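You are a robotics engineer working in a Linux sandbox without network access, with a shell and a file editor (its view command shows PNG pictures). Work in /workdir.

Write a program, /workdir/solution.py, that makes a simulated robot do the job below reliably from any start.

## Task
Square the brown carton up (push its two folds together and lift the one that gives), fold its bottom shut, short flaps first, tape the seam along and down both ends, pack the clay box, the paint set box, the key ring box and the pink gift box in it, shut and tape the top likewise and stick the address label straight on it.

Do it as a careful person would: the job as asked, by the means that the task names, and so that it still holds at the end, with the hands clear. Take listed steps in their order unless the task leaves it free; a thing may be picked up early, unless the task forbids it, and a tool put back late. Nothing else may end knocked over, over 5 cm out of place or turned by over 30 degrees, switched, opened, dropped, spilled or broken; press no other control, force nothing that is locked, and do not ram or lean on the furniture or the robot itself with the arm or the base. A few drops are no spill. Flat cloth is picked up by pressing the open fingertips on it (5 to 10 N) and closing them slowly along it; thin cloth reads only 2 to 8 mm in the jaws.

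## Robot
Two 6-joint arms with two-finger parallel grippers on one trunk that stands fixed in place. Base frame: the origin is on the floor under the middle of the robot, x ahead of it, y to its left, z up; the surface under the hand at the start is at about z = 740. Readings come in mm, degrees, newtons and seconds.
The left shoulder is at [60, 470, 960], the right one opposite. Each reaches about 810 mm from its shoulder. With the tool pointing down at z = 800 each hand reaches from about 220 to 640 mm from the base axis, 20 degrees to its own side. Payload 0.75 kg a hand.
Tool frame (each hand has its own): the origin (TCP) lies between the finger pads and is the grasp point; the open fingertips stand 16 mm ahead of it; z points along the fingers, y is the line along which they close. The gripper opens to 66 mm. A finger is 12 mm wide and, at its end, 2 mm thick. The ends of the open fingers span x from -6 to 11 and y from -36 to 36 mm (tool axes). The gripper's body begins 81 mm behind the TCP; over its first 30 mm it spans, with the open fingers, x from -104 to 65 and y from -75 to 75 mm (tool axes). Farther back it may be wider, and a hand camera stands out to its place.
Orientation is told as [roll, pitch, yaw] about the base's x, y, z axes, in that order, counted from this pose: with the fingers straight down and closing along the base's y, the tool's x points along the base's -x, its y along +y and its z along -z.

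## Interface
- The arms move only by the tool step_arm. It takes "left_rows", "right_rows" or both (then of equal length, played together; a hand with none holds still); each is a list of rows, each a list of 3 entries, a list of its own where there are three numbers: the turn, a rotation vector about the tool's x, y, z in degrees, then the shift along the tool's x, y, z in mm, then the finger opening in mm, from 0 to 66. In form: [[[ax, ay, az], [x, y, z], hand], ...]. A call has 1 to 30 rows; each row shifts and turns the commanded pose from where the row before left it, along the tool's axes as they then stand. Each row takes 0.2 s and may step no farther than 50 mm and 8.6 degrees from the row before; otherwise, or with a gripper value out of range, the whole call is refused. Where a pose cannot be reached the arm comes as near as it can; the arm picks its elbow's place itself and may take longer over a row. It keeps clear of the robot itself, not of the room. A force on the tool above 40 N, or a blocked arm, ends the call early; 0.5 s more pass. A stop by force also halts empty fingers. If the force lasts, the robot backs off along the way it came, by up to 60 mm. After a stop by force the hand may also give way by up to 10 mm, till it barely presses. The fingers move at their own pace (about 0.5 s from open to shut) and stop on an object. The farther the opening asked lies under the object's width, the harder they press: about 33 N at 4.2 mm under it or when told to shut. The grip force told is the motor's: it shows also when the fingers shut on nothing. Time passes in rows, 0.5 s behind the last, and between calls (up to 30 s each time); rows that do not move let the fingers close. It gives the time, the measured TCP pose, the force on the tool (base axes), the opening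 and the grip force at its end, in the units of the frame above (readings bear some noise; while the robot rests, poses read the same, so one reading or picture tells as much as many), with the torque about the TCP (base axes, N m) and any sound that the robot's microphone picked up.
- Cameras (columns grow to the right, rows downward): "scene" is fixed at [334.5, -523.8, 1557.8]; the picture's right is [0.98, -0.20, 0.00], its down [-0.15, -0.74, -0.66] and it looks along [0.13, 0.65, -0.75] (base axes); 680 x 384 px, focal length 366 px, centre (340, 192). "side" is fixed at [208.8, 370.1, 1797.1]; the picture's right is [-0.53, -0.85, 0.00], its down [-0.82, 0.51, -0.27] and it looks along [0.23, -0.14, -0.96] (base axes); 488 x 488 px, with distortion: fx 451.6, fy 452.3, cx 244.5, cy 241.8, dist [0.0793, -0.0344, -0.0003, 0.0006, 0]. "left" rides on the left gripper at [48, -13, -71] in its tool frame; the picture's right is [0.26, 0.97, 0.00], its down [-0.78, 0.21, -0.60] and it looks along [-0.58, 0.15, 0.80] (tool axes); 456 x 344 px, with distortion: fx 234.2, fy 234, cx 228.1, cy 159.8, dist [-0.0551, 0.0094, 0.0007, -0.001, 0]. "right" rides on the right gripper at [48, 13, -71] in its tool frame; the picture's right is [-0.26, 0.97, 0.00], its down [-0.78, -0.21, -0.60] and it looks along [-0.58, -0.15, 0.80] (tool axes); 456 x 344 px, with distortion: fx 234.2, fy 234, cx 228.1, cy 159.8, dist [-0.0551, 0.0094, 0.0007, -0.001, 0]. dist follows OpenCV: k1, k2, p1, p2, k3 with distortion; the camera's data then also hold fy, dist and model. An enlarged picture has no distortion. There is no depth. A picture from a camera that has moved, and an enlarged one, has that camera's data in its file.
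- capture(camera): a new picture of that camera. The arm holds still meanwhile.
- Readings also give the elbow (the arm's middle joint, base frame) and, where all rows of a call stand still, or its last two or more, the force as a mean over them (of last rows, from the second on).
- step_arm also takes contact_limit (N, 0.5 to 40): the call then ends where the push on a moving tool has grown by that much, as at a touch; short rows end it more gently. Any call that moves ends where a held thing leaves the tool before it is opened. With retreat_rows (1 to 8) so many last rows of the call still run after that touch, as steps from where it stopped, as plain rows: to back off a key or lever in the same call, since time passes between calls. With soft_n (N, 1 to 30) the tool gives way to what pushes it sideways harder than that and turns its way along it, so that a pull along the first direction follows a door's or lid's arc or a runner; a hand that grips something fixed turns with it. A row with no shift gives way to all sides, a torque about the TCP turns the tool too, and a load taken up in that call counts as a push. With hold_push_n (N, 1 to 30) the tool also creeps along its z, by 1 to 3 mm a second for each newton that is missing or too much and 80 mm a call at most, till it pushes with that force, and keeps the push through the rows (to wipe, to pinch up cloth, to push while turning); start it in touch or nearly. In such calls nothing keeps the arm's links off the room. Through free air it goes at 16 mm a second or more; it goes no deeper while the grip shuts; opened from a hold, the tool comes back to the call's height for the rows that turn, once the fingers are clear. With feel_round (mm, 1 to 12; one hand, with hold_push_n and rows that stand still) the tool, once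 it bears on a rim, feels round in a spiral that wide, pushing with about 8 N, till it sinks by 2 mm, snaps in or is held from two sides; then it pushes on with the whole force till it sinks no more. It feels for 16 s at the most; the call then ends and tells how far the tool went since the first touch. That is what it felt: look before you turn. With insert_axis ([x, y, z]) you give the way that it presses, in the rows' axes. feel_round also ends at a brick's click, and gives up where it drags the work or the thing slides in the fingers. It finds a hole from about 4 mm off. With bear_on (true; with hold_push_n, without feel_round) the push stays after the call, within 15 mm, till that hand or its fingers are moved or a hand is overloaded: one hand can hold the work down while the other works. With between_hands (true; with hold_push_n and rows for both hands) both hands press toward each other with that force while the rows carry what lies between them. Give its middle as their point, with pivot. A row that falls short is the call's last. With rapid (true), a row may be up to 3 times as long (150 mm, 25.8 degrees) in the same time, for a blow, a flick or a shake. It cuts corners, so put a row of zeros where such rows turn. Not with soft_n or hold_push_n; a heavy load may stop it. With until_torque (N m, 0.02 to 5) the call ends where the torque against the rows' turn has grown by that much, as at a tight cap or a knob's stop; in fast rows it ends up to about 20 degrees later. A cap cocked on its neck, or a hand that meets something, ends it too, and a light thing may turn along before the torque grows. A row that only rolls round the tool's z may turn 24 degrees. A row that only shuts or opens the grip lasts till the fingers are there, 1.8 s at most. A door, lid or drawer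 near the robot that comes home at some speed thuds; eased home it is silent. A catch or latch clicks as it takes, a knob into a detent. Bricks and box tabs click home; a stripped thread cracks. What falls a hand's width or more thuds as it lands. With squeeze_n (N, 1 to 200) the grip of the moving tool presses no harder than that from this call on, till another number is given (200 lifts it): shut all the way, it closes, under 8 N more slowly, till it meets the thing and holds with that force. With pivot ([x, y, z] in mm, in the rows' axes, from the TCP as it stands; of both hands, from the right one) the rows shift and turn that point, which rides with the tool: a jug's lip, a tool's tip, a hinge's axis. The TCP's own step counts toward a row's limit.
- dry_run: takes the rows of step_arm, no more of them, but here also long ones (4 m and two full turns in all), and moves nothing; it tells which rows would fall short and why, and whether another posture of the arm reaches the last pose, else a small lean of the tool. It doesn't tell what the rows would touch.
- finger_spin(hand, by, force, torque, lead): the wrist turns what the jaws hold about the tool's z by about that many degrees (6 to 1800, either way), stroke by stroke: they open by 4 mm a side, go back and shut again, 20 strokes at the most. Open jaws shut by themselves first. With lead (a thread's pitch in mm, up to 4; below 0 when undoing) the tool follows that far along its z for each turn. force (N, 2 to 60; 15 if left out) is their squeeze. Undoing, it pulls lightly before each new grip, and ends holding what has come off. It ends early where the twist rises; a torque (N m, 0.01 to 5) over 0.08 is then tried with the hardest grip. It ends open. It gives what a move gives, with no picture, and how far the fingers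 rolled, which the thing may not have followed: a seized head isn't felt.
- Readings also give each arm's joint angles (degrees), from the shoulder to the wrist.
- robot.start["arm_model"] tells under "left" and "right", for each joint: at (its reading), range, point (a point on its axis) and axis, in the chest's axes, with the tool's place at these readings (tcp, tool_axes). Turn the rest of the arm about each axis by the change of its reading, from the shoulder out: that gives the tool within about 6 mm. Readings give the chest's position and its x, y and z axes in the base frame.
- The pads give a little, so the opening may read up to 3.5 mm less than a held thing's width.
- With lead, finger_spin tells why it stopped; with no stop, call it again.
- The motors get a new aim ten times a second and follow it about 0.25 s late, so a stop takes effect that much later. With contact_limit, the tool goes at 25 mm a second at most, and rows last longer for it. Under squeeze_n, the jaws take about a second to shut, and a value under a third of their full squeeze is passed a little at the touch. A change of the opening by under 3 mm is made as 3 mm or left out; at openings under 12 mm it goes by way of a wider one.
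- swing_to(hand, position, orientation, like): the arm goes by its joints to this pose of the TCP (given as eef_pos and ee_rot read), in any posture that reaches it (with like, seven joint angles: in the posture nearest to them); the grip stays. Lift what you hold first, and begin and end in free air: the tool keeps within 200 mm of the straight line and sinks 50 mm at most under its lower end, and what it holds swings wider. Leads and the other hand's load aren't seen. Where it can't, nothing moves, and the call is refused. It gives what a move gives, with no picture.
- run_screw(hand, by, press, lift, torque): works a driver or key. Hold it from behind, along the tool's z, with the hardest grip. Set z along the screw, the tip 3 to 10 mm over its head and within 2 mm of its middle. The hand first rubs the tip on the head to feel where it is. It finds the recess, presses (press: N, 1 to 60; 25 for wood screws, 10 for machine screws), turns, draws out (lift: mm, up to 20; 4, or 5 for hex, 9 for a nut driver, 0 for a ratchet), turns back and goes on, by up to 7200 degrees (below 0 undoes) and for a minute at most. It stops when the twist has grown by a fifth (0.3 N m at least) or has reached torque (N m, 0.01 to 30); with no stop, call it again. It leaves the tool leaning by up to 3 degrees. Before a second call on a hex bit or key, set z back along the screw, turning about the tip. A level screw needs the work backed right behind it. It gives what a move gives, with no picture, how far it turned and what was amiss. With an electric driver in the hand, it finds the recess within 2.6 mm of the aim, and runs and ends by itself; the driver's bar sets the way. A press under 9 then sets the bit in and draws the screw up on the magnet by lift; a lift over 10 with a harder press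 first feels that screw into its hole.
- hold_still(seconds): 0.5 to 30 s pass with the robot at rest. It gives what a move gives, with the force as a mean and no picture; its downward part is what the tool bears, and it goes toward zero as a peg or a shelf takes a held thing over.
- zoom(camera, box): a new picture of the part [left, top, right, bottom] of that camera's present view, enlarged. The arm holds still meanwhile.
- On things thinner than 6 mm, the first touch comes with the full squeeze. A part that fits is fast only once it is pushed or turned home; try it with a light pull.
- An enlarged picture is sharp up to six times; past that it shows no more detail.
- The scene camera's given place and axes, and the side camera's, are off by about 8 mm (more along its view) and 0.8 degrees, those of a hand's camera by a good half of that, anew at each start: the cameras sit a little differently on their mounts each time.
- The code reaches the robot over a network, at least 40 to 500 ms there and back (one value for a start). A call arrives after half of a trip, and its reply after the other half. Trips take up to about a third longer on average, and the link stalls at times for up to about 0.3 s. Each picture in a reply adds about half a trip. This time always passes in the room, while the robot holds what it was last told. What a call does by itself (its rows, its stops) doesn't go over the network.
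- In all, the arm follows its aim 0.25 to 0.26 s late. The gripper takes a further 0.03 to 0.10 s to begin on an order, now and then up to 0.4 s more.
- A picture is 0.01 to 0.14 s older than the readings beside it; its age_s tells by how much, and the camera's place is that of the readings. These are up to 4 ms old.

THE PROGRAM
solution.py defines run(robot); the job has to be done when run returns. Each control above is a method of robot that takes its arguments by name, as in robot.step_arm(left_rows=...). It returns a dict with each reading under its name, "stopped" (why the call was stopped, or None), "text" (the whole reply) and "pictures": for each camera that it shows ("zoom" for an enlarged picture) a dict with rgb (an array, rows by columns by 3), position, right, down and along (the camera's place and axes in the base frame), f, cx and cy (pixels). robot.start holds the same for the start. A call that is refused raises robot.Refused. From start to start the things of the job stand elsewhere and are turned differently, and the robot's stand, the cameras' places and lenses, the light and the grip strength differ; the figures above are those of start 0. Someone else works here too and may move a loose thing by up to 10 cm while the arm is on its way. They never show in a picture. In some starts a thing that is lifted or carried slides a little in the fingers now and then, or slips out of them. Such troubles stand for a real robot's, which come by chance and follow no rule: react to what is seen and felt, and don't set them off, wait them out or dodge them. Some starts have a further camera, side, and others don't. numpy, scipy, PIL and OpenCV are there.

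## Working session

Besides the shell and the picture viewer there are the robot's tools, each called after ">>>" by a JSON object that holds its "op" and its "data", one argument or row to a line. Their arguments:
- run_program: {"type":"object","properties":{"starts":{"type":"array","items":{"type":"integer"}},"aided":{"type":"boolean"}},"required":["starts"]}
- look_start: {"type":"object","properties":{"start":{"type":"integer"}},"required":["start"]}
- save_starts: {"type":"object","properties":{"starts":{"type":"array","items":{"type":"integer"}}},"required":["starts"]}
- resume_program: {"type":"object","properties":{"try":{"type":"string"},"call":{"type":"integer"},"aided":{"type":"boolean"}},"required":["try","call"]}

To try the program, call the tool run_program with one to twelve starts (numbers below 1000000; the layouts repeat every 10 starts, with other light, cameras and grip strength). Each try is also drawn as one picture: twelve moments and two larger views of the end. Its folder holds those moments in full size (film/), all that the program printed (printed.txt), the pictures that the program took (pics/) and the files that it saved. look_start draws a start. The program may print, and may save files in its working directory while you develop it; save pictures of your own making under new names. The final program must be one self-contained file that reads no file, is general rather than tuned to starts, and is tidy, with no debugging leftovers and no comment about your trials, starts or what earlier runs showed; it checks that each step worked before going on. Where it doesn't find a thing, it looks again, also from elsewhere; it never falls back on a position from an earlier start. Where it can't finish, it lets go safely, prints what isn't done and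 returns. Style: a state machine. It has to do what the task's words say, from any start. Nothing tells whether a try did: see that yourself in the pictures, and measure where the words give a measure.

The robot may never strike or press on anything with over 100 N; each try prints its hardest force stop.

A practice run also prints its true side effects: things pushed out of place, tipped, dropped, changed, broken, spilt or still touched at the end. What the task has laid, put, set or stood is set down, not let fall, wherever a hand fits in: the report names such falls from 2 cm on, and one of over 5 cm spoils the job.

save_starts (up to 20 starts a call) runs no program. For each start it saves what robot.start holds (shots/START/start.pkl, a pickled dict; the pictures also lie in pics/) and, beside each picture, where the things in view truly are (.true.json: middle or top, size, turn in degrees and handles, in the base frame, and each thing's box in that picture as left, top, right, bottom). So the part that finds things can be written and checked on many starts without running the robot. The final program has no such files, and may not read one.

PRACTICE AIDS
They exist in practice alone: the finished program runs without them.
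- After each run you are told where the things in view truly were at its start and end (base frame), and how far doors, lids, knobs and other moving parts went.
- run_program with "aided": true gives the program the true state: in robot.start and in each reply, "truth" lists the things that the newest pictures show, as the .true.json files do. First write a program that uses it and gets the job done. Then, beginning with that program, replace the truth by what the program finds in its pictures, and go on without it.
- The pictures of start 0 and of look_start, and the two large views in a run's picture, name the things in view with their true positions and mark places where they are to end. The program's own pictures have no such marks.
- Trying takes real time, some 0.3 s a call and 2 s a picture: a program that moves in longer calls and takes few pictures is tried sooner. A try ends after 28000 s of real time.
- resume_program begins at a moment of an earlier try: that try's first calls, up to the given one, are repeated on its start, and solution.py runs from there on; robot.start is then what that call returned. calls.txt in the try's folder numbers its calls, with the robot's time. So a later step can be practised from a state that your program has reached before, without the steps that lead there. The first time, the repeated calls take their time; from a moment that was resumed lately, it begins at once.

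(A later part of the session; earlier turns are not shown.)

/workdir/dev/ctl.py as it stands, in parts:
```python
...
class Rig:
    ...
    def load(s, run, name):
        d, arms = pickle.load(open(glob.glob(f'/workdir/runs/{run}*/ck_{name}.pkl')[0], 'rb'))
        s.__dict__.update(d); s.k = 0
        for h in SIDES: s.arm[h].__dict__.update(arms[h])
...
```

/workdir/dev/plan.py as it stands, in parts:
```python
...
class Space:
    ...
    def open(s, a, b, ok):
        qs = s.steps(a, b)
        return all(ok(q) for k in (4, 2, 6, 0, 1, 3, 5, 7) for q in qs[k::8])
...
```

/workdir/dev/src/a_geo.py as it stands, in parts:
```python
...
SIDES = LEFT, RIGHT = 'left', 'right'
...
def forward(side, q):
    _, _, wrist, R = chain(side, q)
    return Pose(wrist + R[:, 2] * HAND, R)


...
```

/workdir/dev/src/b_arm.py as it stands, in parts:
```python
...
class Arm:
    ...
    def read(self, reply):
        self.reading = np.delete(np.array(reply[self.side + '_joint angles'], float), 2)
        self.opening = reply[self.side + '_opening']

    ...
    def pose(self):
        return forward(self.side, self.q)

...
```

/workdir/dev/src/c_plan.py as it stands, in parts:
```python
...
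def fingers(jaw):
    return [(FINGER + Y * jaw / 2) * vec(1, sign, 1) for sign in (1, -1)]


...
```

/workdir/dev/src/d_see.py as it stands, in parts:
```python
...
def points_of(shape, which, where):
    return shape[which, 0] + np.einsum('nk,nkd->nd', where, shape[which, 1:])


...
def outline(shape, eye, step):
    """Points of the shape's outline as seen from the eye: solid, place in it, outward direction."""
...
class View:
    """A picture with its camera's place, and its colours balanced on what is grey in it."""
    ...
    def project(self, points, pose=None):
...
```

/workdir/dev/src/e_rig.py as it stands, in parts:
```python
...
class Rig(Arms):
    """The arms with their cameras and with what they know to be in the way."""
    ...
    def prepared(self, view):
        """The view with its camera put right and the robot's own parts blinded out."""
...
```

```bash
cd /workdir/dev/src; cat c_plan.py d_see.py e_rig.py
```

```text
# ---------------------------------------------------------------------------------------------------- planning

TABLE = 740.
STAND = Block((0, 0, 435), (400, 1400, 800))
ROOM = [Block((1000, 0, TABLE - 40), (1600, 1600, 80)), STAND,
        Block((755, 350, 873), (230, 420, 270)), Block((500, 780, 1000), (2000, 260, 2000))]


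def lattice(low, high, step=14):
    """Points on the edges of a block."""
    ticks = [np.linspace(a, b, int((b - a) / step) + 2) for a, b in zip(low, high)]
    points = np.stack(np.meshgrid(*ticks), -1).reshape(-1, 3)
    return points[((points == low) | (points == high)).sum(1) >= 2]


FINGER = np.array([(x, y, 16 - length) for length in (0, 8, 16, 26, 36, 48, 61, 74, 88) for k in [min(1, length / 62)]
                   for x in np.linspace(-6 - 20 * k, 6 + 28 * k, 3) for y in (0, 2 + 27 * k)])
PALM = np.vstack([lattice((-30, -76, -100), (22, 76, -72)), lattice((-104, -27, -135), (-30, 27, -88)),
                  lattice((38, -25, -87), (62, 25, -61)), lattice((-35, -35, -225), (38, 35, -100), 22)])


def fingers(jaw):
    return [(FINGER + Y * jaw / 2) * vec(1, sign, 1) for sign in (1, -1)]


def clearance(pose, blocks, behind=0):
    """Least distance of the blocks from the hand, leaving out the first `behind` mm of the fingers."""
    points = np.vstack(fingers(pose.jaw) + [PALM])
    points = points[points[:, 2] <= 16 - behind] @ pose.R.T + pose.p
    return min(block.distance(points).min() for block in blocks)


def arm_balls(side, q, jaw, held):
    """Centres and radii of balls that wrap an arm and what it holds, and its wrist."""
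    _, elbow, wrist, R = chain(side, q)
    hand = [(2 * k, sign * (jaw / 2 + 1 + 4.2 * k), 12 - 19 * k, 7 + 7.5 * k)
            for sign in (-1, 1) for k in (0, .5, 1, 1.7, 2.4, 3.2)]
    hand += [(-4, y, -88, 29) for y in (-56, -28, 0, 28, 56)] + [(0, 0, z, 44) for z in (-125, -165, -205)]
    hand += [(-80, 0, -112, 36), (-48, 0, -108, 33), (50, -10, -74, 22), (50, 10, -74, 22)]
    hand = np.vstack([hand, held])
    links = np.vstack([np.linspace(wrist, elbow, 8)[1:], np.linspace(elbow, SHOULDER[side], 7)[1:-1]])
    centres = np.vstack([(hand[:, :3] + Z * HAND) @ R.T + wrist, links])
    return centres, np.append(hand[:, 3], np.full(len(links), 42.)), wrist


class Space:
    """The joint space of one arm among blocks and the other arm."""

    def __init__(self, arm, other, blocks, jaw):
        self.arm, self.jaw = arm, jaw
        self.other = arm_balls(other.side, other.posture, other.jaw, other.held)
        self.centres, self.turns, self.halves = (np.array([getattr(b, k) for b in blocks])
                                                 for k in ('centre', 'R', 'half'))

    def room(self, q):
        centres, radii, wrist = arm_balls(self.arm.side, q, self.jaw, self.arm.held)
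        over_stand = wrist[0] < 265 and wrist[2] < 912
        if joint_margin(q - self.arm.offset) < 2 or not 20 < q[2] < 170 or abs(q[4]) < 12 or over_stand:
            return -1e3
        d = np.abs((centres - self.centres[:, None]) @ self.turns) - self.halves[:, None]
        d = norm(np.maximum(d, 0), axis=-1) + np.minimum(d.max(-1), 0)
        apart = norm(centres[:, None] - self.other[0], axis=-1) - self.other[1] - 10
        return min((d - radii).min(), (apart - radii[:, None]).min())

    def way(self, start, end, gap=22):
        """Postures from start to end with free straight moves between them, found by two random trees."""
        ends = [(q, self.room(q)) for q in (start, end)]

        def free(a, b):
            steps = np.linspace(a, b, 2 + int(np.abs(b - a) @ vec(10, 10, 7, 4, 4, 2) / 22))[1:]
            return all(self.room(q) > min([gap] + [room - 2 + np.abs(q - e).max() * (.8 if room > -1e3 else 60)
                                                   for e, room in ends])
                       for k in (4, 2, 6, 0, 1, 3, 5, 7) for q in steps[k::8])

        def branch(tree, q):
            return min(tree, key=lambda way: np.abs(way[-1] - q).sum())

        if free(start, end):
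            return [start, end]
        random, trees = np.random.default_rng(0), [[[start]], [[end]]]
        for i in range(1500):
            q = start + (end - start) * random.random() - vec(0, 12, 6, 0, 0, 0)
            q += random.normal(size=6) * vec(14, 18, 22, 16, 18, 16) * (1 + i / 300)
            mine = branch(trees[i % 2], q)
            q = mine[-1] + (q - mine[-1]) * min(1, (6 + 30 * random.random()) / np.abs(q - mine[-1]).max())
            if not free(mine[-1], q):
                continue
            trees[i % 2].append(mine + [q])
            theirs = branch(trees[1 - i % 2], q)
            if free(q, theirs[-1]):
                way = (mine + [q] + theirs[::-1])[::-1 if i % 2 else 1]
                kept = [0]
                while kept[-1] < len(way) - 1:
                    j = kept[-1]
                    kept.append(next(k for k in range(len(way) - 1, j, -1) if k == j + 1 or free(way[j], way[k])))
                return [way[k] for k in kept]
        raise Unreachable(f'no free way for the {self.arm.side} arm')


def joint_path(side, way, jaw, step=42, turn=7.5):
    """Poses, one a row, along straight lines in joint space."""
    path = []
    for a, b in zip(way, way[1:]):
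        probes = [forward(side, q) for q in np.linspace(a, b, 9)]
        rows = 8 * max(max(norm(u.p - v.p) / step, norm(rotvec(u.R.T @ v.R)) / turn) for u, v in zip(probes, probes[1:]))
        rows = math.ceil(max(rows, np.abs(b - a).max() / 12, 1))
        path += [forward(side, q).having(jaw=jaw, push=ZERO) for q in np.linspace(a, b, rows + 1)[1:]]
    return path


# ------------------------------------------------------------------------------------------------------ vision
# A shape is an array of solids. A solid is a slanted block: a corner and the three edges that leave it.

CORNERS = np.array([[i, j, k] for i in (0, 1) for j in (0, 1) for k in (0, 1)], float)
EDGES = np.array([(a, b) for a in CORNERS for b in CORNERS if (b - a).sum() == 1 and (b >= a).all()])


def solid(low, high):
    return np.vstack([low, np.diag(np.subtract(high, low))]).astype(float)


def posed(shape, origin, R):
    shape = np.asarray(shape) @ R.T
    shape[:, 0] += origin
    return shape


def points_of(shape, which, where):
    return shape[which, 0] + np.einsum('nk,nkd->nd', where, shape[which, 1:])


def struck(shape, eye, points):
    """Whether the ray from the eye through each point meets the shape."""
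    inverses = np.linalg.inv(shape[:, 1:])
    start = np.einsum('sd,sdk->sk', eye - shape[:, 0], inverses)[:, None]
    along = (points - eye) @ inverses + 1e-12
    a, b = -start / along, (1 - start) / along
    near, far = np.minimum(a, b).max(2), np.maximum(a, b).min(2)
    return ((near < far) & (far > 0)).any(0)


def outline(shape, eye, step):
    """Points of the shape's outline as seen from the eye: solid, place in it, outward direction."""
    which, where, along = [], [], []
    for i, block in enumerate(shape):
        for a, b in EDGES:
            edge = (b - a) @ block[1:]
            count = int(norm(edge) / step)
            if count:
                which.append(np.full(count, i))
                where.append(a + np.outer((np.arange(count) + .5) / count, b - a))
                along.append(np.tile(edge, (count, 1)))
    which, where = np.concatenate(which), np.vstack(where)
    points = points_of(shape, which, where)
    out = np.cross(np.vstack(along), points - eye)
    out /= norm(out, axis=1)[:, None] + 1e-9
    ahead, behind = (struck(shape, eye, points + out * .3 * sign) | struck(shape, eye, points + out * 4 * sign)
                     for sign in (1, -1))
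    rim = ahead != behind
    return which[rim], where[rim], np.where(ahead[:, None], -out, out)[rim]


def ramp(value, low, high):
    return np.clip((value - low) / (high - low), 0, 1)


class View:
    """A picture with its camera's place, and its colours balanced on what is grey in it."""

    def __init__(self, camera, picture):
        self.camera = camera
        self.focus = vec(picture['f'], picture.get('fy', picture['f']))
        self.centre = vec(picture['cx'], picture['cy'])
        self.lens = picture.get('dist')
        u, _, v = np.linalg.svd(np.column_stack([picture[k] for k in ('right', 'down', 'along')]))
        self.told = self.pose = Pose(np.array(picture['position'], float), u @ v)
        rgb = cv2.GaussianBlur(picture['rgb'].astype(np.float32), (0, 0), .7) + 1
        sample = rgb[::4, ::4].reshape(-1, 3)
        share = sample / sample.sum(1, keepdims=True)
        grey = (np.ptp(share, axis=1) < .085) & (sample.mean(1) > 60) & (sample.max(1) < 245)
        if grey.mean() > .05:
            rgb /= 3 * np.median(share[grey], 0).astype(np.float32)
        self.light = rgb.mean(2)
        self.red, self.green, self.blue = np.moveaxis(rgb / (3 * self.light[..., None]), 2, 0)
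        self.blind = np.zeros(self.light.shape, np.uint8)
        self.inks = {}

    def project(self, points, pose=None):
        pose = pose or self.pose
        v = (points - pose.p) @ pose.R
        xy = v[..., :2] / np.maximum(v[..., 2:], 1)
        if self.lens is not None:
            k1, k2, p1, p2, k3 = self.lens
            r2 = np.minimum((xy ** 2).sum(-1, keepdims=True), 3)
            skew = 2 * (xy[..., :1] * p2 + xy[..., 1:] * p1)
            xy = xy * (1 + r2 * (k1 + r2 * (k2 + r2 * k3)) + skew) + r2 * vec(p2, p1)
        return xy * self.focus + self.centre

    def on_plane(self, pixels, z):
        """Where the rays through these pixels come to the height z."""
        K = np.array([[self.focus[0], 0, self.centre[0]], [0, self.focus[1], self.centre[1]], [0, 0, 1]])
        xy = cv2.undistortPoints(np.asarray(pixels, float).reshape(-1, 1, 2), K, self.lens).reshape(-1, 2)
        rays = np.column_stack([xy, np.ones(len(xy))]) @ self.pose.R.T
        return self.pose.p + rays * ((z - self.pose.p[2]) / np.minimum(rays[:, 2:], -1e-6))

    def cover(self, points):
        """Blind the part of the picture behind the hull of these points."""
        points = points[(points - self.pose.p) @ self.pose.R[:, 2] > 8]
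        if len(points) > 2:
            cv2.fillConvexPoly(self.blind, cv2.convexHull(np.clip(self.project(points), -4e3, 4e3).astype(np.int32)), 1)

    def ink(self, colour):
        """How well each pixel has the colour, from 0 to 1; not a number where that cannot be told."""
        if colour not in self.inks:
            self.inks[colour] = np.where(self.blind, np.nan, colour(self)).astype(np.float32)
        return self.inks[colour]

    def sample(self, colour, pixels):
        flat = (pixels - .5).astype(np.float32).reshape(len(pixels), -1, 2)
        ink = cv2.remap(self.ink(colour), flat[..., 0], flat[..., 1], cv2.INTER_LINEAR, borderValue=np.nan)
        return ink.reshape(pixels.shape[:-1])

    def edges(self, shape, colour, reach, step):
        """For the outline's points: the colour's nearest border within `reach` mm across the outline."""
        which, where, out = outline(shape, self.pose.p, step)
        points = points_of(shape, which, where)
        pixels = self.project(points)
        across = self.project(points + out) - pixels
        scale = norm(across, axis=1) + 1e-9
        across /= scale[:, None]
        pace = max(.5, reach * np.median(scale) / 40) if len(points) else 1
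        span = int(max(reach * np.median(scale), 2.5) / pace) if len(points) else 1
        offsets = np.arange(-span - 6, span + 7) * pace
        seen = np.isfinite(self.sample(colour, pixels[:, None] + offsets[[span, span + 12], None] * across[:, None])).all(1)
        ink = self.sample(colour, pixels[:, None] + offsets[:, None] * across[:, None])
        drop = np.nan_to_num((ink[:, 3:-9] - ink[:, 9:-3]) * (ink[:, 12:] < .45) * (ink[:, :-12] > .4))
        offsets = offsets[6:-6]
        best = (drop * np.exp(-.5 * (offsets / offsets[-1]) ** 2)).argmax(1)
        peak = drop[np.arange(len(drop)), best]
        weights = np.maximum(drop - .5 * peak[:, None], 0) * (np.abs(np.arange(len(offsets)) - best[:, None]) < 6)
        borders = pixels + across * ((weights @ offsets) / (weights.sum(1) + 1e-9))[:, None]
        found = peak > .3
        return Edges(which[found], where[found], borders[found], (across / scale[:, None])[found], (seen | found).sum())


class Edges(NamedTuple):
    which: np.ndarray
    where: np.ndarray
    pixels: np.ndarray
    across: np.ndarray  # mm outward for a pixel to the right and one down
    expected: int


class Fit(NamedTuple):
    x: np.ndarray
    doubt: np.ndarray  # how far off each number may be
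    share: float  # of the outline in view, the part that lies on a border of the colour
    count: int  # the number of outline points in that part


def kraft(view):
    warm = view.red - view.blue
    return np.where((view.light < 52) & (warm < .1), np.nan, ramp(warm, .02, .14))


def search(views, model, starts, colour, reach, pace):
    """The best of the starts, each shifted in its first two numbers (x, y) over a grid."""
    ticks = np.arange(-int(reach / pace), int(reach / pace) + 1) * pace
    shifts = np.stack(np.meshgrid(ticks, ticks, [0.]), -1).reshape(-1, 1, 3)
    best = (-np.inf, None)
    for x in starts:
        shape, score = model(x), 0
        for view in views:
            which, where, out = outline(shape, view.pose.p, 2 * pace)
            points = points_of(shape, which, where) + shifts
            inside, outside = (view.sample(colour, view.project(points + out * sign * pace)) for sign in (-1, 1))
            score = score + np.nansum(inside - .5, 1) + np.nansum(.5 - outside, 1) + np.nansum(inside * (1 - outside), 1)
        i = int(np.argmax(score))
        if score[i] > best[0]:
            best = (score[i], x + np.append(shifts[i, 0, :2], np.zeros(len(x) - 2)))
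    return best[1]


def fit(views, model, x, spread, colour, reaches=(16, 9, 5, 3, 3), step=7, cameras=None, likely=None):
    """Lay the outline of model(x) on the colour's borders in all views. cameras(x) lets x move the cameras too."""
    x, spread = np.array(x, float), np.array(spread, float)
    likely = x.copy() if likely is None else likely
    cameras = cameras or (lambda _: [view.pose for view in views])

    def misses(x):
        shape = model(x)
        return np.concatenate([((view.project(points_of(shape, e.which, e.where), pose) - e.pixels) * e.across).sum(1)
                               for view, pose, e in zip(views, cameras(x), edges)])

    for reach in reaches:
        for view, pose in zip(views, cameras(x)):
            view.pose = pose
        edges = [view.edges(model(x), colour, reach, step) for view in views]
        miss, noise = misses(x), max(.6, reach / 5)
        slopes = np.column_stack([(misses(x + h) - miss) / 1e-3 for h in np.diag(spread * 1e-3)])
        change, pull = np.zeros(len(x)), (likely - x) / spread
        for loose in (4, 2, 1, 1, 1):
            weights = 1 / (1 + ((miss + slopes @ change) / (noise * loose)) ** 2) ** 1.5 / (3 * noise) ** 2
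            normal = slopes.T @ (slopes * weights[:, None]) + np.eye(len(x))
            change = np.linalg.solve(normal, pull - slopes.T @ (weights * miss))
        x += change * spread
    for view, pose in zip(views, cameras(x)):
        view.pose = pose
    count = int((np.abs(misses(x)) < 2).sum())
    doubt = np.sqrt(np.diag(np.linalg.inv(normal))) * spread
    return Fit(x, doubt, count / max(1, sum(e.expected for e in edges)), count)


# ------------------------------------------------------------------------------------------ the things' shapes

LENGTH, WIDTH, CARD, FLAP = 220., 150., 3.5, 75.  # the carton inside, its card, its flaps
HINGES = (47., 50.5)  # of the short and the long flaps, from the middle of the walls


def tube(skew, upper=(0, 0, 0, 0), lower=(0, 0, 0, 0)):
    """The carton round the middle of its front wall, with x toward its left end, y out of that wall, z along the tube.

    `skew` is 90 when it is square; the flaps (left, back, right, front) are folded inward by the angles given."""
    side = WIDTH * vec(-cos(skew), -sin(skew), 0)
    corners = [X * LENGTH / 2, X * LENGTH / 2 + side, side - X * LENGTH / 2, -X * LENGTH / 2]
    shape = []
    for i, corner in enumerate(corners):
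        run, hinge = corners[(i + 1) % 4] - corner, HINGES[i % 2]
        along = unit(run)
        out = vec(-along[1], along[0], 0)
        shape.append((corner - Z * hinge, run, Z * 2 * hinge, out * CARD))
        for up, fold in ((Z, upper[i]), (-Z, lower[i])):
            face = (out * cos(fold) + up * sin(fold)) * CARD
            shape.append((corner + along * 3 + up * hinge + (out * CARD - face) / 2, run - along * 6,
                          (up * cos(fold) - out * sin(fold)) * FLAP, face))
    return np.array(shape)


def lying_carton(x):
    """x: the middle of the front wall on the table, the heading of the left end, the skew."""
    left = rot(Z, x[2]) @ X
    return posed(tube(x[3]), vec(x[0], x[1], TABLE + CARD), np.column_stack([left, -Z, np.cross(Z, left)]))


# --------------------------------------------------------------------------------------- the robot as a whole

def nudged(pose, error):
    """The pose turned and shifted along its own axes by six numbers."""
    return Pose(pose.p + pose.R @ error[3:], pose.R @ from_rotvec(error[:3]))


class Rig(Arms):
    """The arms with their cameras and with what they know to be in the way."""

    def __init__(self, robot):
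        super().__init__(robot)
        start = robot.start
        self.fixed = {name: View(name, picture) for name, picture in start['pictures'].items() if name not in SIDES}
        self.camera_error = {name: np.zeros(6) for name in start['pictures']}
        self.mount = {}
        for side in SIDES:
            R = Rotation.from_euler('xyz', start[side + '_ee_rot'], degrees=True).as_matrix() @ DOWN
            camera = View(side, start['pictures'][side]).told
            self.mount[side] = Pose(R.T @ (camera.p - start[side + '_eef_pos']), R.T @ camera.R)
        self.obstacles = {}

    def blocks(self, but=()):
        return ROOM + [block for name, block in self.obstacles.items() if name not in but]

    def space(self, side, jaw):
        return Space(self.arm[side], self.arm[OTHER[side]], self.blocks(), jaw)

    def go_posture(self, side, q, jaw=None, step=42, turn=7.5):
        """Go through free air to a posture with the wrist bent as it is now."""
        arm = self.arm[side]
        jaw = arm.jaw if jaw is None else jaw
        for tries_left in (2, 1, 0):
            try:
                if arm.adrift:
                    self.swing(side, arm.posture)
                way = self.space(side, max(jaw, arm.jaw)).way(arm.posture, q)
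                return self.play({side: joint_path(side, way, jaw, step, turn)})
            except Stopped:
                if not tries_left:
                    raise
                step, turn = step / 2, turn / 1.5

    def go(self, side, pose, **pace):
        arm = self.arm[side]
        postures = arm.postures(pose, bent=arm.posture[4], margin=2)
        if not postures:
            raise Unreachable(f'the {side} hand cannot reach {pose.p.round()}')
        self.go_posture(side, postures[0], pose.jaw, **pace)

    def camera_pose(self, view, offset=None, error=None):
        """Where the view's camera truly was, by the calibration or by the numbers given."""
        pose = view.told
        if view.camera in SIDES:
            tool = forward(view.camera, view.reading + (self.arm[view.camera].offset if offset is None else offset))
            pose = Pose(tool.p + tool.R @ self.mount[view.camera].p, tool.R @ self.mount[view.camera].R)
        return nudged(pose, self.camera_error[view.camera] if error is None else error)

    def prepared(self, view):
        """The view with its camera put right and the robot's own parts blinded out."""
        if view.camera in SIDES:
            arm, mount = self.arm[view.camera], self.mount[view.camera]
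            R = view.told.R @ mount.R.T
            view.reading = nearest(inverse(arm.side, Pose(view.told.p - R @ mount.p, R)) or [arm.reading], arm.reading)
        view.pose = self.camera_pose(view)
        for arm in self.arm.values():
            pose = arm.pose
            halo = vec(1, 1, 1) * (2 * CORNERS - 1)[:, None] * (1.5 if arm.side == view.camera else 4)
            for finger in fingers(arm.opening):
                view.cover((finger + halo).reshape(-1, 3) @ pose.R.T + pose.p)
            if arm.side != view.camera:
                centres, radii, _ = arm_balls(arm.side, arm.q, arm.opening, arm.held)
                ring = np.array([view.pose.R @ vec(cos(a), sin(a), 0) for a in range(0, 360, 30)])
                for centre, radius in zip(centres[12:], radii[12:]):
                    view.cover(centre + ring * (radius + 3))
        return view

    def picture(self, camera):
        return self.prepared(View(camera, self.call('capture', camera=camera)['pictures'][camera]))

    def close_ups(self, point, size):
        """Enlarged pictures of the fixed cameras round a point, from those that have it in view."""
        views = []
        for name, whole in self.fixed.items():
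            pose = self.camera_pose(whole)
            middle, corner = whole.project(point, pose), whole.light.shape[::-1]
            half = whole.focus[0] * size / 2 / norm(point - pose.p)
            if (middle > 0).all() and (middle < corner).all():
                box = np.concatenate([np.maximum(middle - half, 0), np.minimum(middle + half, corner)])
                reply = self.call('zoom', camera=name, box=[int(v) for v in box])
                views.append(self.prepared(View(name, reply['pictures']['zoom'])))
        return views

    def viewpoint(self, side, point, bearing, slope, spin, distance):
        """The pose whose camera sees the point from this bearing and slope, a little above its picture's middle."""
        gaze = -(rot(Z, bearing) @ vec(cos(slope), 0, sin(slope)))
        camera = axes_zy(gaze, rot(Z, bearing) @ -X + Z * 1e-3) @ rot(Z, spin) @ rot(X, -13)
        R = camera @ self.mount[side].R.T
        return Pose(point - gaze * distance - R @ self.mount[side].p, R, 66)

    def calibrate(self, views, carton):
        """Fit the joints' offsets and the cameras' errors, together with the place of the flat carton."""
        names = list(self.camera_error)

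        def parts(x):
            return dict(zip(SIDES, x[3:15].reshape(2, 6))), dict(zip(names, x[15:].reshape(-1, 6)))

        def cameras(x):
            offsets, errors = parts(x)
            return [self.camera_pose(view, offsets.get(view.camera), errors[view.camera]) for view in views]

        spread = np.concatenate([(30, 30, 3)] + [(1, 1, 1, 2.5, 2.5, 3)] * 2 + [
            (.35, .35, .35, 4, 4, 5) if name in SIDES else (.8, .8, .8, 8, 8, 12) for name in names])
        likely = np.append(carton[:3], np.zeros(len(spread) - 3))
        result = fit(views, lambda x: lying_carton((*x[:3], 2)), likely, spread, kraft,
                     (45, 35, 25, 16, 10, 6, 4, 3), cameras=cameras)
        offsets, self.camera_error = parts(result.x)
        for side, arm in self.arm.items():
            arm.offset = offsets[side]
            arm.adopt()
        return result
```

```bash
cd /workdir/dev; cat wrap.py u1.py mk.sh dry2.py l.sh mos.py; cat v2.py; cat v3.py
```

```text
# ---- development wrapper ----
import pickle, os, sys, glob, time, traceback, io
np.set_printoptions(precision=1, suppress=True, linewidth=220)
class _U(pickle.Unpickler):
    def find_class(s, m, n): return globals()[n] if m == '_sol' else super().find_class(m, n)
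import types
_m = types.ModuleType('_sol'); sys.modules['_sol'] = _m
for _k, _v in list(globals().items()):
    if isinstance(_v, (type, types.FunctionType)) and getattr(_v, '__module__', None) == globals().get('__name__', 'builtins') or _k in ('Pose', 'Fit', 'Edges'):
        _v.__module__ = '_sol'; setattr(_m, _k, _v)
_D = dict(n=0, truth={}, seen=[], state='', k=0, t=0)
_log = open('log.txt', 'a')
def log(*a): print(_D['n'], *a, file=_log, flush=True)
_call = Arms.call
def _dev_call(s, name, **kw):
    _D['n'] += 1
    try: r = _call(s, name, **kw)
    except Trouble as e:
        log('!!', name, type(e).__name__, e, [(a.side[0], a.pose.p) for a in s.arm.values()]); _notes(s.reply); raise
    if 'time_s' in r: _D['t'] = r['time_s']; _notes(r)
    if r.get('pictures'):
        _D['pic'] = list(r['pictures'].values())[0]; _D['seen'] = r.get('truth', [])
        for t in _D['seen']: _D['truth'][t['name']] = t
    return r
def _notes(r):
    for ln in r['text'].split('\n'):
        if not ln.startswith(('left_', 'right_', 'time_s', 'chest', 'stops so far', 'right joints', 'left joints')) and ln != r['stopped']: log('  NOTE', ln[:200])
Arms.call = _dev_call
_prepared = Rig.prepared
def _dev_prepared(s, view):
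    v = _prepared(s, view); v.n = _D['n']
    if 'pic' in _D:
        p = dict(_D['pic']); p['rgb'] = cv2.imencode('.png', p['rgb'])[1]
        with open('views.pkl', 'ab') as f:
            pickle.dump(dict(n=_D['n'], state=_D['state'], camera=v.camera, pic=p, pose=tuple(v.pose[:2]), blind=cv2.imencode('.png', v.blind)[1], truth=_D['seen'],
                             reply={k: x for k, x in s.reply.items() if k not in ('pictures', 'truth', 'text', 'arm_model')}, tool={h: tuple(a.pose[:2]) for h, a in s.arm.items()}), f)
    return v
Rig.prepared = _dev_prepared
def rep(rig, tag, *hs):
    for h in hs or SIDES:
        a = rig.arm[h]; log(tag, h[0], 'p', a.pose.p, 'err', a.pose.p-a.aim.p, 'F', rig.reply[h+'_force'], 'o', a.opening, 'q', a.q.round())
SIGHTS = [(120, 40, 90), (180, 40, 120), (200, 40, -120), (60, 55, 30), (100, 40, -90), (140, 40, -60), (140, 40, -30), (80, 40, 90), (80, 40, 120)]
def run(robot):
    g = Rig(robot); g.obstacles = {'all': Block((500, 0, 780), (500, 1300, 90))}
    for a in g.arm.values(): a.adrift = False
    pickle.dump({k: v for k, v in robot.start.items()}, open('start.pkl', 'wb'))
    park = lambda h: g.go(h, Pose(vec(330, -MIRROR[h]*440, 1060), DOWN, 66))
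    for h in SIDES: park(h)
    _D['state'] = 'find'
    views = [g.picture('scene')]
    x = search(views, lying_carton, [vec(430, 100, a, 2) for a in range(60, 121, 6)], kraft, 130, 13); x = fit(views, lying_carton, x, (30, 30, 8, .01), kraft, (20, 12, 8, 6)).x
    C = vec(x[0], x[1], 745)-rot(Z, x[2])@X*75; log(x)
    _D['state'] = 'cal'
    views = g.close_ups(C, 520)
    for h in SIDES:
        m = -MIRROR[h]
        for b, sl, sp in SIGHTS:
            try: g.go(h, g.viewpoint(h, C+Y*15*m, b*m, sl, sp*m, 400)); views.append(g.picture(h))
            except Unreachable as e: log('skip', h, b, sl, sp, e)
        park(h)
    f = g.calibrate(views, x); log(f.x, f.share, f.count)
    _D['state'] = 'survey'
    def look(h, P, b, sl, d):
        a = g.arm[h]; S = g.space(h, 66)
        qs = [q for sp in range(-180, 180, 15) for q in a.postures(g.viewpoint(h, P, b, sl, sp, d), 1, 10) if S.room(q) > 25 and q[2] > 55]
        if not qs: return log('no view', h, P, b, sl, d)
        g.go_posture(h, nearest(qs, a.posture)); g.picture(h); rep(g, 'look', h)
    for b, sl, d in ((180, 85, 340), (210, 55, 340)): look(LEFT, vec(460, 430, 770), b, sl, d)
    park(LEFT)
    for b, sl, d in ((180, 80, 220), (200, 50, 220)): look(RIGHT, vec(470, -250, 815), b, sl, d)
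    for b, sl, d in ((180, 85, 330), (150, 55, 330)): look(RIGHT, vec(440, -410, 780), b, sl, d)
    look(RIGHT, vec(280, -40, 740), 270, 70, 330)
    g.close_ups(vec(460, 430, 770), 480); g.close_ups(vec(470, -300, 790), 400)
#!/bin/bash
cd /workdir/dev; cat src/*.py "$@" > ../solution.py
"""kinematic dry run with a perfect fake robot; pictures are those of the start"""
import sys,pickle,os,json,glob,numpy as np
os.makedirs('/tmp/dry',exist_ok=True); os.chdir('/tmp/dry'); open('log.txt','w'); open('views.pkl','w')
exec(open('/workdir/solution.py').read())
st=pickle.load(open(f'/workdir/shots/{sys.argv[1]}/start.pkl','rb'))
class Fake:
    start=st
    class Refused(Exception): pass
def _fake(s,name,**kw):
    _D['n']+=1
    if name in('step_arm','swing_to'):
        for h,a in s.arm.items():
            a.reading=a.posture-a.offset; a.opening=a.jaw
            if h+'_rows' in kw or kw.get('hand')==h: print(_D['n'],name,h,len(kw.get(h+'_rows',[])),a.posture.round(0),a.aim.p)
    return dict(st,text='',stopped=None,pictures=dict(st['pictures'],zoom=st['pictures']['scene']))
Arms.call=_fake
Rig.calibrate=lambda s,v,x:Fit(x,x,1,1)
run(Fake)
#!/bin/bash
d=$(ls -d /workdir/runs/* | sort -V | tail -1); [ -n "$RUN" ] && d=$(ls -d /workdir/runs/${RUN}_*); cat $d/log.txt | cut -c1-${W:-260}
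import sys, cv2, numpy as np, glob, os
# usage: mos.py cols width file...   (files relative to the newest run unless they exist)
cols, w = int(sys.argv[1]), int(sys.argv[2])
run = os.environ.get('RUN')
run = glob.glob(f'/workdir/runs/{run}_*')[0] if run else sorted(glob.glob('/workdir/runs/*'), key=lambda p:int(os.path.basename(p).split('_')[0]))[-1]
fs = []
for a in sys.argv[3:]:
    g = sorted(glob.glob(a)) or sorted(glob.glob(f'{run}/{a}')) or sorted(glob.glob(f'{run}/{a}.png')) or sorted(glob.glob(f'{run}/{a}.jpg'))
    fs += g
ims = []
for f in fs:
    im = cv2.imread(f)
    if im is None: continue
    im = cv2.resize(im, (w, int(im.shape[0]*w/im.shape[1])), interpolation=cv2.INTER_AREA if im.shape[1]>w else cv2.INTER_CUBIC)
    t = os.path.basename(f)[:-4]
    if len(set(os.path.dirname(x) for x in fs))>1: t = f.split('/runs/')[-1].split('/')[0]+' '+t
    cv2.putText(im, t, (4,14), 0, 0.45, (0,0,0), 3); cv2.putText(im, t, (4,14), 0, 0.45, (0,255,255), 1)
    ims.append(im)
rows = []
for i in range(0, len(ims), cols):
    r = ims[i:i+cols]; h = max(x.shape[0] for x in r)
    r = [np.pad(x, ((0,h-x.shape[0]),(0,0),(0,0))) for x in r] + [np.zeros((h,w,3),np.uint8)]*(cols-len(r))
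    rows.append(np.hstack(r))
cv2.imwrite('/workdir/pics/m.png', np.vstack(rows)); print(run, len(ims), np.vstack(rows).shape)
import glob,pickle,time,sys
exec(''.join(open(f).read() for f in sorted(glob.glob('/workdir/dev/src/[a-e]_*.py'))))
np.set_printoptions(precision=2,suppress=True,linewidth=200)
CAL = {1: {'left': [0.63, 0.36, -0.4, -1.19, -0.27, -2.04, 0.06, 0.27, 0.02, 0.42, 0.11, 4.02], 'right': [-0.62, -0.68, 1.21, 1.59, -1.2, -3.11, 1., 0.32, -0.03, 4.25, -0.6, 1.68]},
       9: {'left': [-0.3, 0.38, -0.37, 1.99, -0.94, 0.42, -0.04, 0.01, 0., 3.4, -3.83, -1.64], 'right': [-1.63, -0.1, -0.05, 3.24, 1.28, 4.37, 0.4, 0.23, 0.08, -5.45, -1.97, 7.67]}}
for st in (1,9):
  for N in (8,30):
    class Rb: start=pickle.load(open(f'../shots/{st}/start.pkl','rb'))
    g=Rig(Rb); D=pickle.load(open(f'../runs/013_start{st}/calib.pkl','rb')); views=[g.prepared(v) for v in g.fixed.values()]
    x=search(views[:1],lying_carton,[vec(430,100,a,2) for a in range(60,121,6)],kraft,130,13); x=fit(views[:1],lying_carton,x,(30,30,8,.01),kraft,(20,12,8,6)).x
    for h in SIDES:
        for _,cmd,rd,pic in [d for d in D if d[0]==h][:N]:
            for a in g.arm.values(): a.read(rd)
            views.append(g.prepared(View(h,pic)))
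    t=time.time(); f=g.calibrate(views,x); print(st,N,f.x[:3],f.share,f.count,time.time()-t)
    for i,h in enumerate(SIDES): print(h,g.arm[h].offset,g.camera_error[h],'\n   was',CAL[st][h][:6],'doubt',f.doubt[3+6*i:9+6*i])
    print(g.camera_error['scene'])
ims=[]
for v in views[2:50:4]:
    im=np.dstack([v.light*3*c for c in (v.blue,v.green,v.red)]).clip(0,255).astype(np.uint8); im[v.blind>0,0]=160
    sh=lying_carton((*f.x[:3],2)); w,wh,o=outline(sh,v.pose.p,7)
    for u in v.project(points_of(sh,w,wh)): cv2.circle(im,(int(u[0]),int(u[1])),1,(0,255,0),-1)
    ims.append(im)
cv2.imwrite('../pics/m.png',np.vstack([np.hstack(ims[i:i+4]) for i in range(0,12,4)]))
import glob,pickle,time,sys,itertools
exec(''.join(open(f).read() for f in sorted(glob.glob('/workdir/dev/src/[a-e]_*.py'))))
np.set_printoptions(precision=2,suppress=True,linewidth=200)
class Rb: start=pickle.load(open(f'../shots/9/start.pkl','rb'))
g=Rig(Rb); g.obstacles={'all':Block((500,0,780),(500,1300,90))}
g.right.posture=inverse(RIGHT,Pose(vec(330,-470,1060),DOWN))[0]
h=LEFT; rng=np.random.default_rng(0); v=View(h,Rb.start['pictures'][h]); sh=lying_carton((430,75,90,2)); C=vec(430,0,745)
S=g.space(h,66); cands=[]
spread=np.array([30,30,3,1,1,1,2.5,2.5,3,.35,.35,.35,.6,.6,.6])
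for b,sl,sp,d in itertools.product(range(0,360,20),(40,55,70,85),range(-180,180,30),(220,300,400)):
    P=g.viewpoint(h,C,b,sl,sp,d)
    for q in inverse(h,P):
        if q[4]<20 or joint_margin(q)<12 or abs(q[3])>115 or q[2]<52 or abs(q[5])>150 or S.room(q)<45: continue
        ok=True
        for dx in (-50,50):
            qq=[u for u in inverse(h,P.shifted(X*dx)) if u[4]>0]
            ok&=bool(qq) and S.room(qq[0])>35
        if not ok: continue
        v.reading=q; v.pose=g.camera_pose(v); w,wh,o=outline(sh,v.pose.p,20); pts=points_of(sh,w,wh); u=v.project(pts); n=v.project(pts+o)-u; n/=(n**2).sum(1)[:,None]
        k=(u[:,0]>10)&(u[:,0]<446)&(u[:,1]>10)&(u[:,1]<334)&((u[:,1]<85)|((u[:,0]>165)&(u[:,0]<290))|((u[:,0]>290)&(u[:,1]<125)))
        if k.sum()<18: continue
        def f(x): return ((v.project(points_of(lying_carton((430+x[0],75+x[1],90+x[2],2)),w,wh),g.camera_pose(v,x[3:9],x[9:]))-u)*n).sum(1)[k]
        J=np.column_stack([f(e)/1e-3 for e in np.diag(spread*1e-3)]); Jq=J[:,3:9]/spread[3:9]*.06
        N=np.eye(k.sum())*.7**2+Jq@Jq.T
        cands.append(((b,sl,sp,d),q,J.T@np.linalg.solve(N,J)))
print(len(cands))
work=[q for p in [(400,200,760),(450,450,780),(420,-20,850),(380,50,950)] for R in (DOWN,rot(X,-40)@DOWN,rot(Y,-60)@DOWN) for q in inverse(h,Pose(vec(*p),R))]
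G=[]
for q in work:
    p=forward(h,q).p; J=np.zeros((3,15)); J[:,3:9]=np.column_stack([(forward(h,q+e).p-p)/1e-3 for e in np.diag(spread[3:9]*1e-3)]); J[0,0]=J[1,1]=-30; J[:,2]=-np.cross(Z,p-vec(430,75,0))*np.radians(3); G.append(J)
G=np.vstack(G); G=G.T@G/len(work)
I0=np.eye(15); I0[0,0]+=100; I0[1,1]+=100; I0[2,2]+=100
pick=[]
for i in range(10):
    I=I0+sum(c[2] for c in pick); c=min(cands,key=lambda c:np.trace(G@np.linalg.inv(I+c[2]))); pick.append(c); print(c[0],c[1].round(),np.sqrt(np.trace(G@np.linalg.inv(I+c[2]))))
    cands=[k for k in cands if np.abs(k[1]-c[1]).max()>18]
pickle.dump(pick,open('/tmp/pick.pkl','wb'))
```

```bash
cd /workdir/dev; cat > off.py <<'EOF'
"""offline helpers: load a run's recorded views"""
import glob,pickle,time,sys,itertools,os,json
exec(''.join(open(f).read() for f in sorted(glob.glob('/workdir/dev/src/[a-y]_*.py'))))
np.set_printoptions(precision=2,suppress=True,linewidth=200)
def records(d):
    out=[]
    with open(d+'/views.pkl','rb') as f:
        while True:
            try: r=pickle.load(f)
            except EOFError: break
            out.append(r)
    return out
def rundir(run,st): return glob.glob(f'/workdir/runs/{run:03d}_start{st}')[0]
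def rig_of(d):
    class Rb: start=pickle.load(open(d+'/start.pkl','rb'))
    return Rig(Rb)
def view_of(g,r):
    p=dict(r['pic']); p['rgb']=cv2.imdecode(p['rgb'],1)
    for a in g.arm.values(): a.read(r['reply'])
    v=g.prepared(View(r['camera'],p)); v.rgb=p['rgb']; v.n=r['n']; v.truth={t['name']:t for t in r['truth']}; return v
def draw(v,shapes=(),pts=(),blind=True,scale=1,step=4):
    im=np.dstack([v.light*3*c for c in (v.blue,v.green,v.red)]).clip(0,255).astype(np.uint8)
    if blind: im[v.blind>0,0]=160
    im=cv2.resize(im,None,fx=scale,fy=scale,interpolation=cv2.INTER_CUBIC)
    cols=[(0,255,0),(255,0,255),(0,255,255),(255,255,0),(0,0,255)]
    for i,sh in enumerate(shapes):
        w,wh,o=outline(sh,v.pose.p,step)
        for u in v.project(points_of(sh,w,wh))*scale:
            if np.abs(u).max()<1e4: cv2.circle(im,(int(u[0]),int(u[1])),0 if scale<1.5 else 1,cols[i%5],-1)
    for p in pts:
        u=v.project(np.asarray(p,float))*scale; cv2.drawMarker(im,(int(u[0]),int(u[1])),(0,0,255),0,8,1)
    cv2.putText(im,f'{getattr(v,"n","")} {v.camera}',(3,12),0,.45,(0,255,255),1)
    return im
def mosaic(ims,cols,w=456,path='/workdir/pics/m.png'):
    ims=[cv2.resize(im,(w,int(im.shape[0]*w/im.shape[1])),interpolation=cv2.INTER_AREA) for im in ims]; rows=[]
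    for i in range(0,len(ims),cols):
        r=ims[i:i+cols]; h=max(x.shape[0] for x in r)
        rows.append(np.hstack([np.pad(x,((0,h-x.shape[0]),(0,0),(0,0))) for x in r]+[np.zeros((h,w,3),np.uint8)]*(cols-len(r))))
    cv2.imwrite(path,np.vstack(rows))
STARTS=list(range(10))+[15,18]
EOF
cat > v4.py <<'EOF'
exec(open('off.py').read())
ims=[]
for st in (0,1,2,3):
    d=rundir(89,st); g=rig_of(d); R=records(d)
    if st==0:
        print([(r['n'],r['state'],r['camera']) for r in R]); 
        for t in R[0]['truth']: print(t)
    for h in SIDES:
        V=[view_of(g,r) for r in R if r['camera']==h and r['state']=='cal']
        im=np.max([v.rgb for v in V],0)[...,::-1].copy()
        v=V[0]; pose=forward(h,v.reading)
        im=cv2.resize(im,None,fx=2,fy=2,interpolation=cv2.INTER_CUBIC)
        for f in fingers(66):
            for u in v.project(f@pose.R.T+pose.p)*2:
                if np.abs(u).max()<1e4: cv2.circle(im,(int(u[0]),int(u[1])),1,(0,255,0),-1)
        ims.append(im)
mosaic(ims[:4],2,912)
EOF
python3 v4.py
```

```text
[(3, 'find', 'scene'), (4, 'cal', 'scene'), (5, 'cal', 'side'), (7, 'cal', 'left'), (9, 'cal', 'left'), (11, 'cal', 'left'), (13, 'cal', 'left'), (15, 'cal', 'left'), (17, 'cal', 'left'), (19, 'cal', 'left'), (21, 'cal', 'left'), (23, 'cal', 'left'), (26, 'cal', 'right'), (28, 'cal', 'right'), (30, 'cal', 'right'), (32, 'cal', 'right'), (34, 'cal', 'right'), (36, 'cal', 'right'), (38, 'cal', 'right'), (40, 'cal', 'right'), (42, 'cal', 'right'), (46, 'survey', 'left'), (48, 'survey', 'left'), (52, 'survey', 'right'), (54, 'survey', 'right'), (56, 'survey', 'right'), (58, 'survey', 'right'), (60, 'survey', 'right'), (61, 'survey', 'scene'), (62, 'survey', 'side'), (63, 'survey', 'scene'), (64, 'survey', 'side')]
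{'name': 'brown carton', 'centre': [430.0, 100.0, 742.0], 'size': [220.0, 101.0, 4.0], 'yaw': -90.0, 'tilt': 0, 'foot_top_z': [740.0, 743.0]}
{'name': 'clay box', 'centre': [522.0, 544.0, 765.0], 'size': [100.0, 50.0, 32.0], 'yaw': 9.0, 'tilt': 0, 'foot_top_z': [749.0, 781.0]}
{'name': 'brown carton inside', 'top': [385.0, 100.0, 818.0], 'size': [208.0, 138.0], 'yaw': -90.0}
{'name': 'paint set box', 'centre': [530.0, 464.0, 763.0], 'size': [105.0, 40.0, 28.0], 'yaw': 2.0, 'tilt': 0, 'foot_top_z': [749.0, 777.0]}
{'name': 'key ring box', 'centre': [538.0, 385.0, 761.0], 'size': [62.0, 44.0, 24.0], 'yaw': 12.0, 'tilt': 0, 'foot_top_z': [749.0, 773.0]}
{'name': 'pink gift box', 'centre': [545.0, 305.0, 767.0], 'size': [52.0, 48.0, 36.0], 'yaw': -1.0, 'tilt': 0, 'foot_top_z': [749.0, 785.0]}
{'name': 'address label', 'centre': [469.0, -250.0, 815.0], 'size': [76.0, 114.0, 0.0], 'yaw': -90.0, 'tilt': 0, 'foot_top_z': [814.0, 816.0]}
{'name': 'red tape gun', 'centre': [455.0, -405.0, 769.0], 'size': [307.0, 125.0, 58.0], 'yaw': 0.0, 'tilt': 0, 'foot_top_z': [740.0, 798.0], 'handles': [[361.0, -422.0, 769.0]]}
{'name': 'door lever', 'centre': [89.0, 671.0, 1021.0], 'handles': [[58.0, 593.0, 1022.0]], 'moves': 'turns', 'axis': [0.0, -1.0, 0.0], 'pivot': [128.0, 651.0, 1020.0], 'now': -0.0, 'shut_open': [0.0, 40.0]}
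{'name': 'order ware board', 'centre': [529.0, 424.0, 744.0], 'size': [200.0, 330.0, 9.0], 'yaw': 6.0, 'tilt': 0, 'foot_top_z': [740.0, 749.0]}
{'name': 'label feeder', 'centre': [495.0, -250.0, 777.0], 'size': [120.0, 118.0, 75.0], 'yaw': -90.0, 'tilt': 0, 'foot_top_z': [740.0, 815.0]}
{'name': 'brown carton left bottom flap', 'centre': [345.0, 135.0, 748.0], 'handles': [[315.0, 111.0, 749.0]], 'moves': 'turns', 'axis': [0.0, -1.0, 0.03], 'pivot': [383.0, 135.0, 748.0], 'now': 0.0, 'shut_open': [90.0, 0.0]}
{'name': 'brown carton left wall', 'centre': [430.0, 135.0, 748.0], 'moves': 'turns', 'axis': [-1.0, 0.0, 0.0], 'pivot': [430.0, 60.0, 749.0], 'now': 2.0, 'shut_open': [90.0, 0.0]}
```

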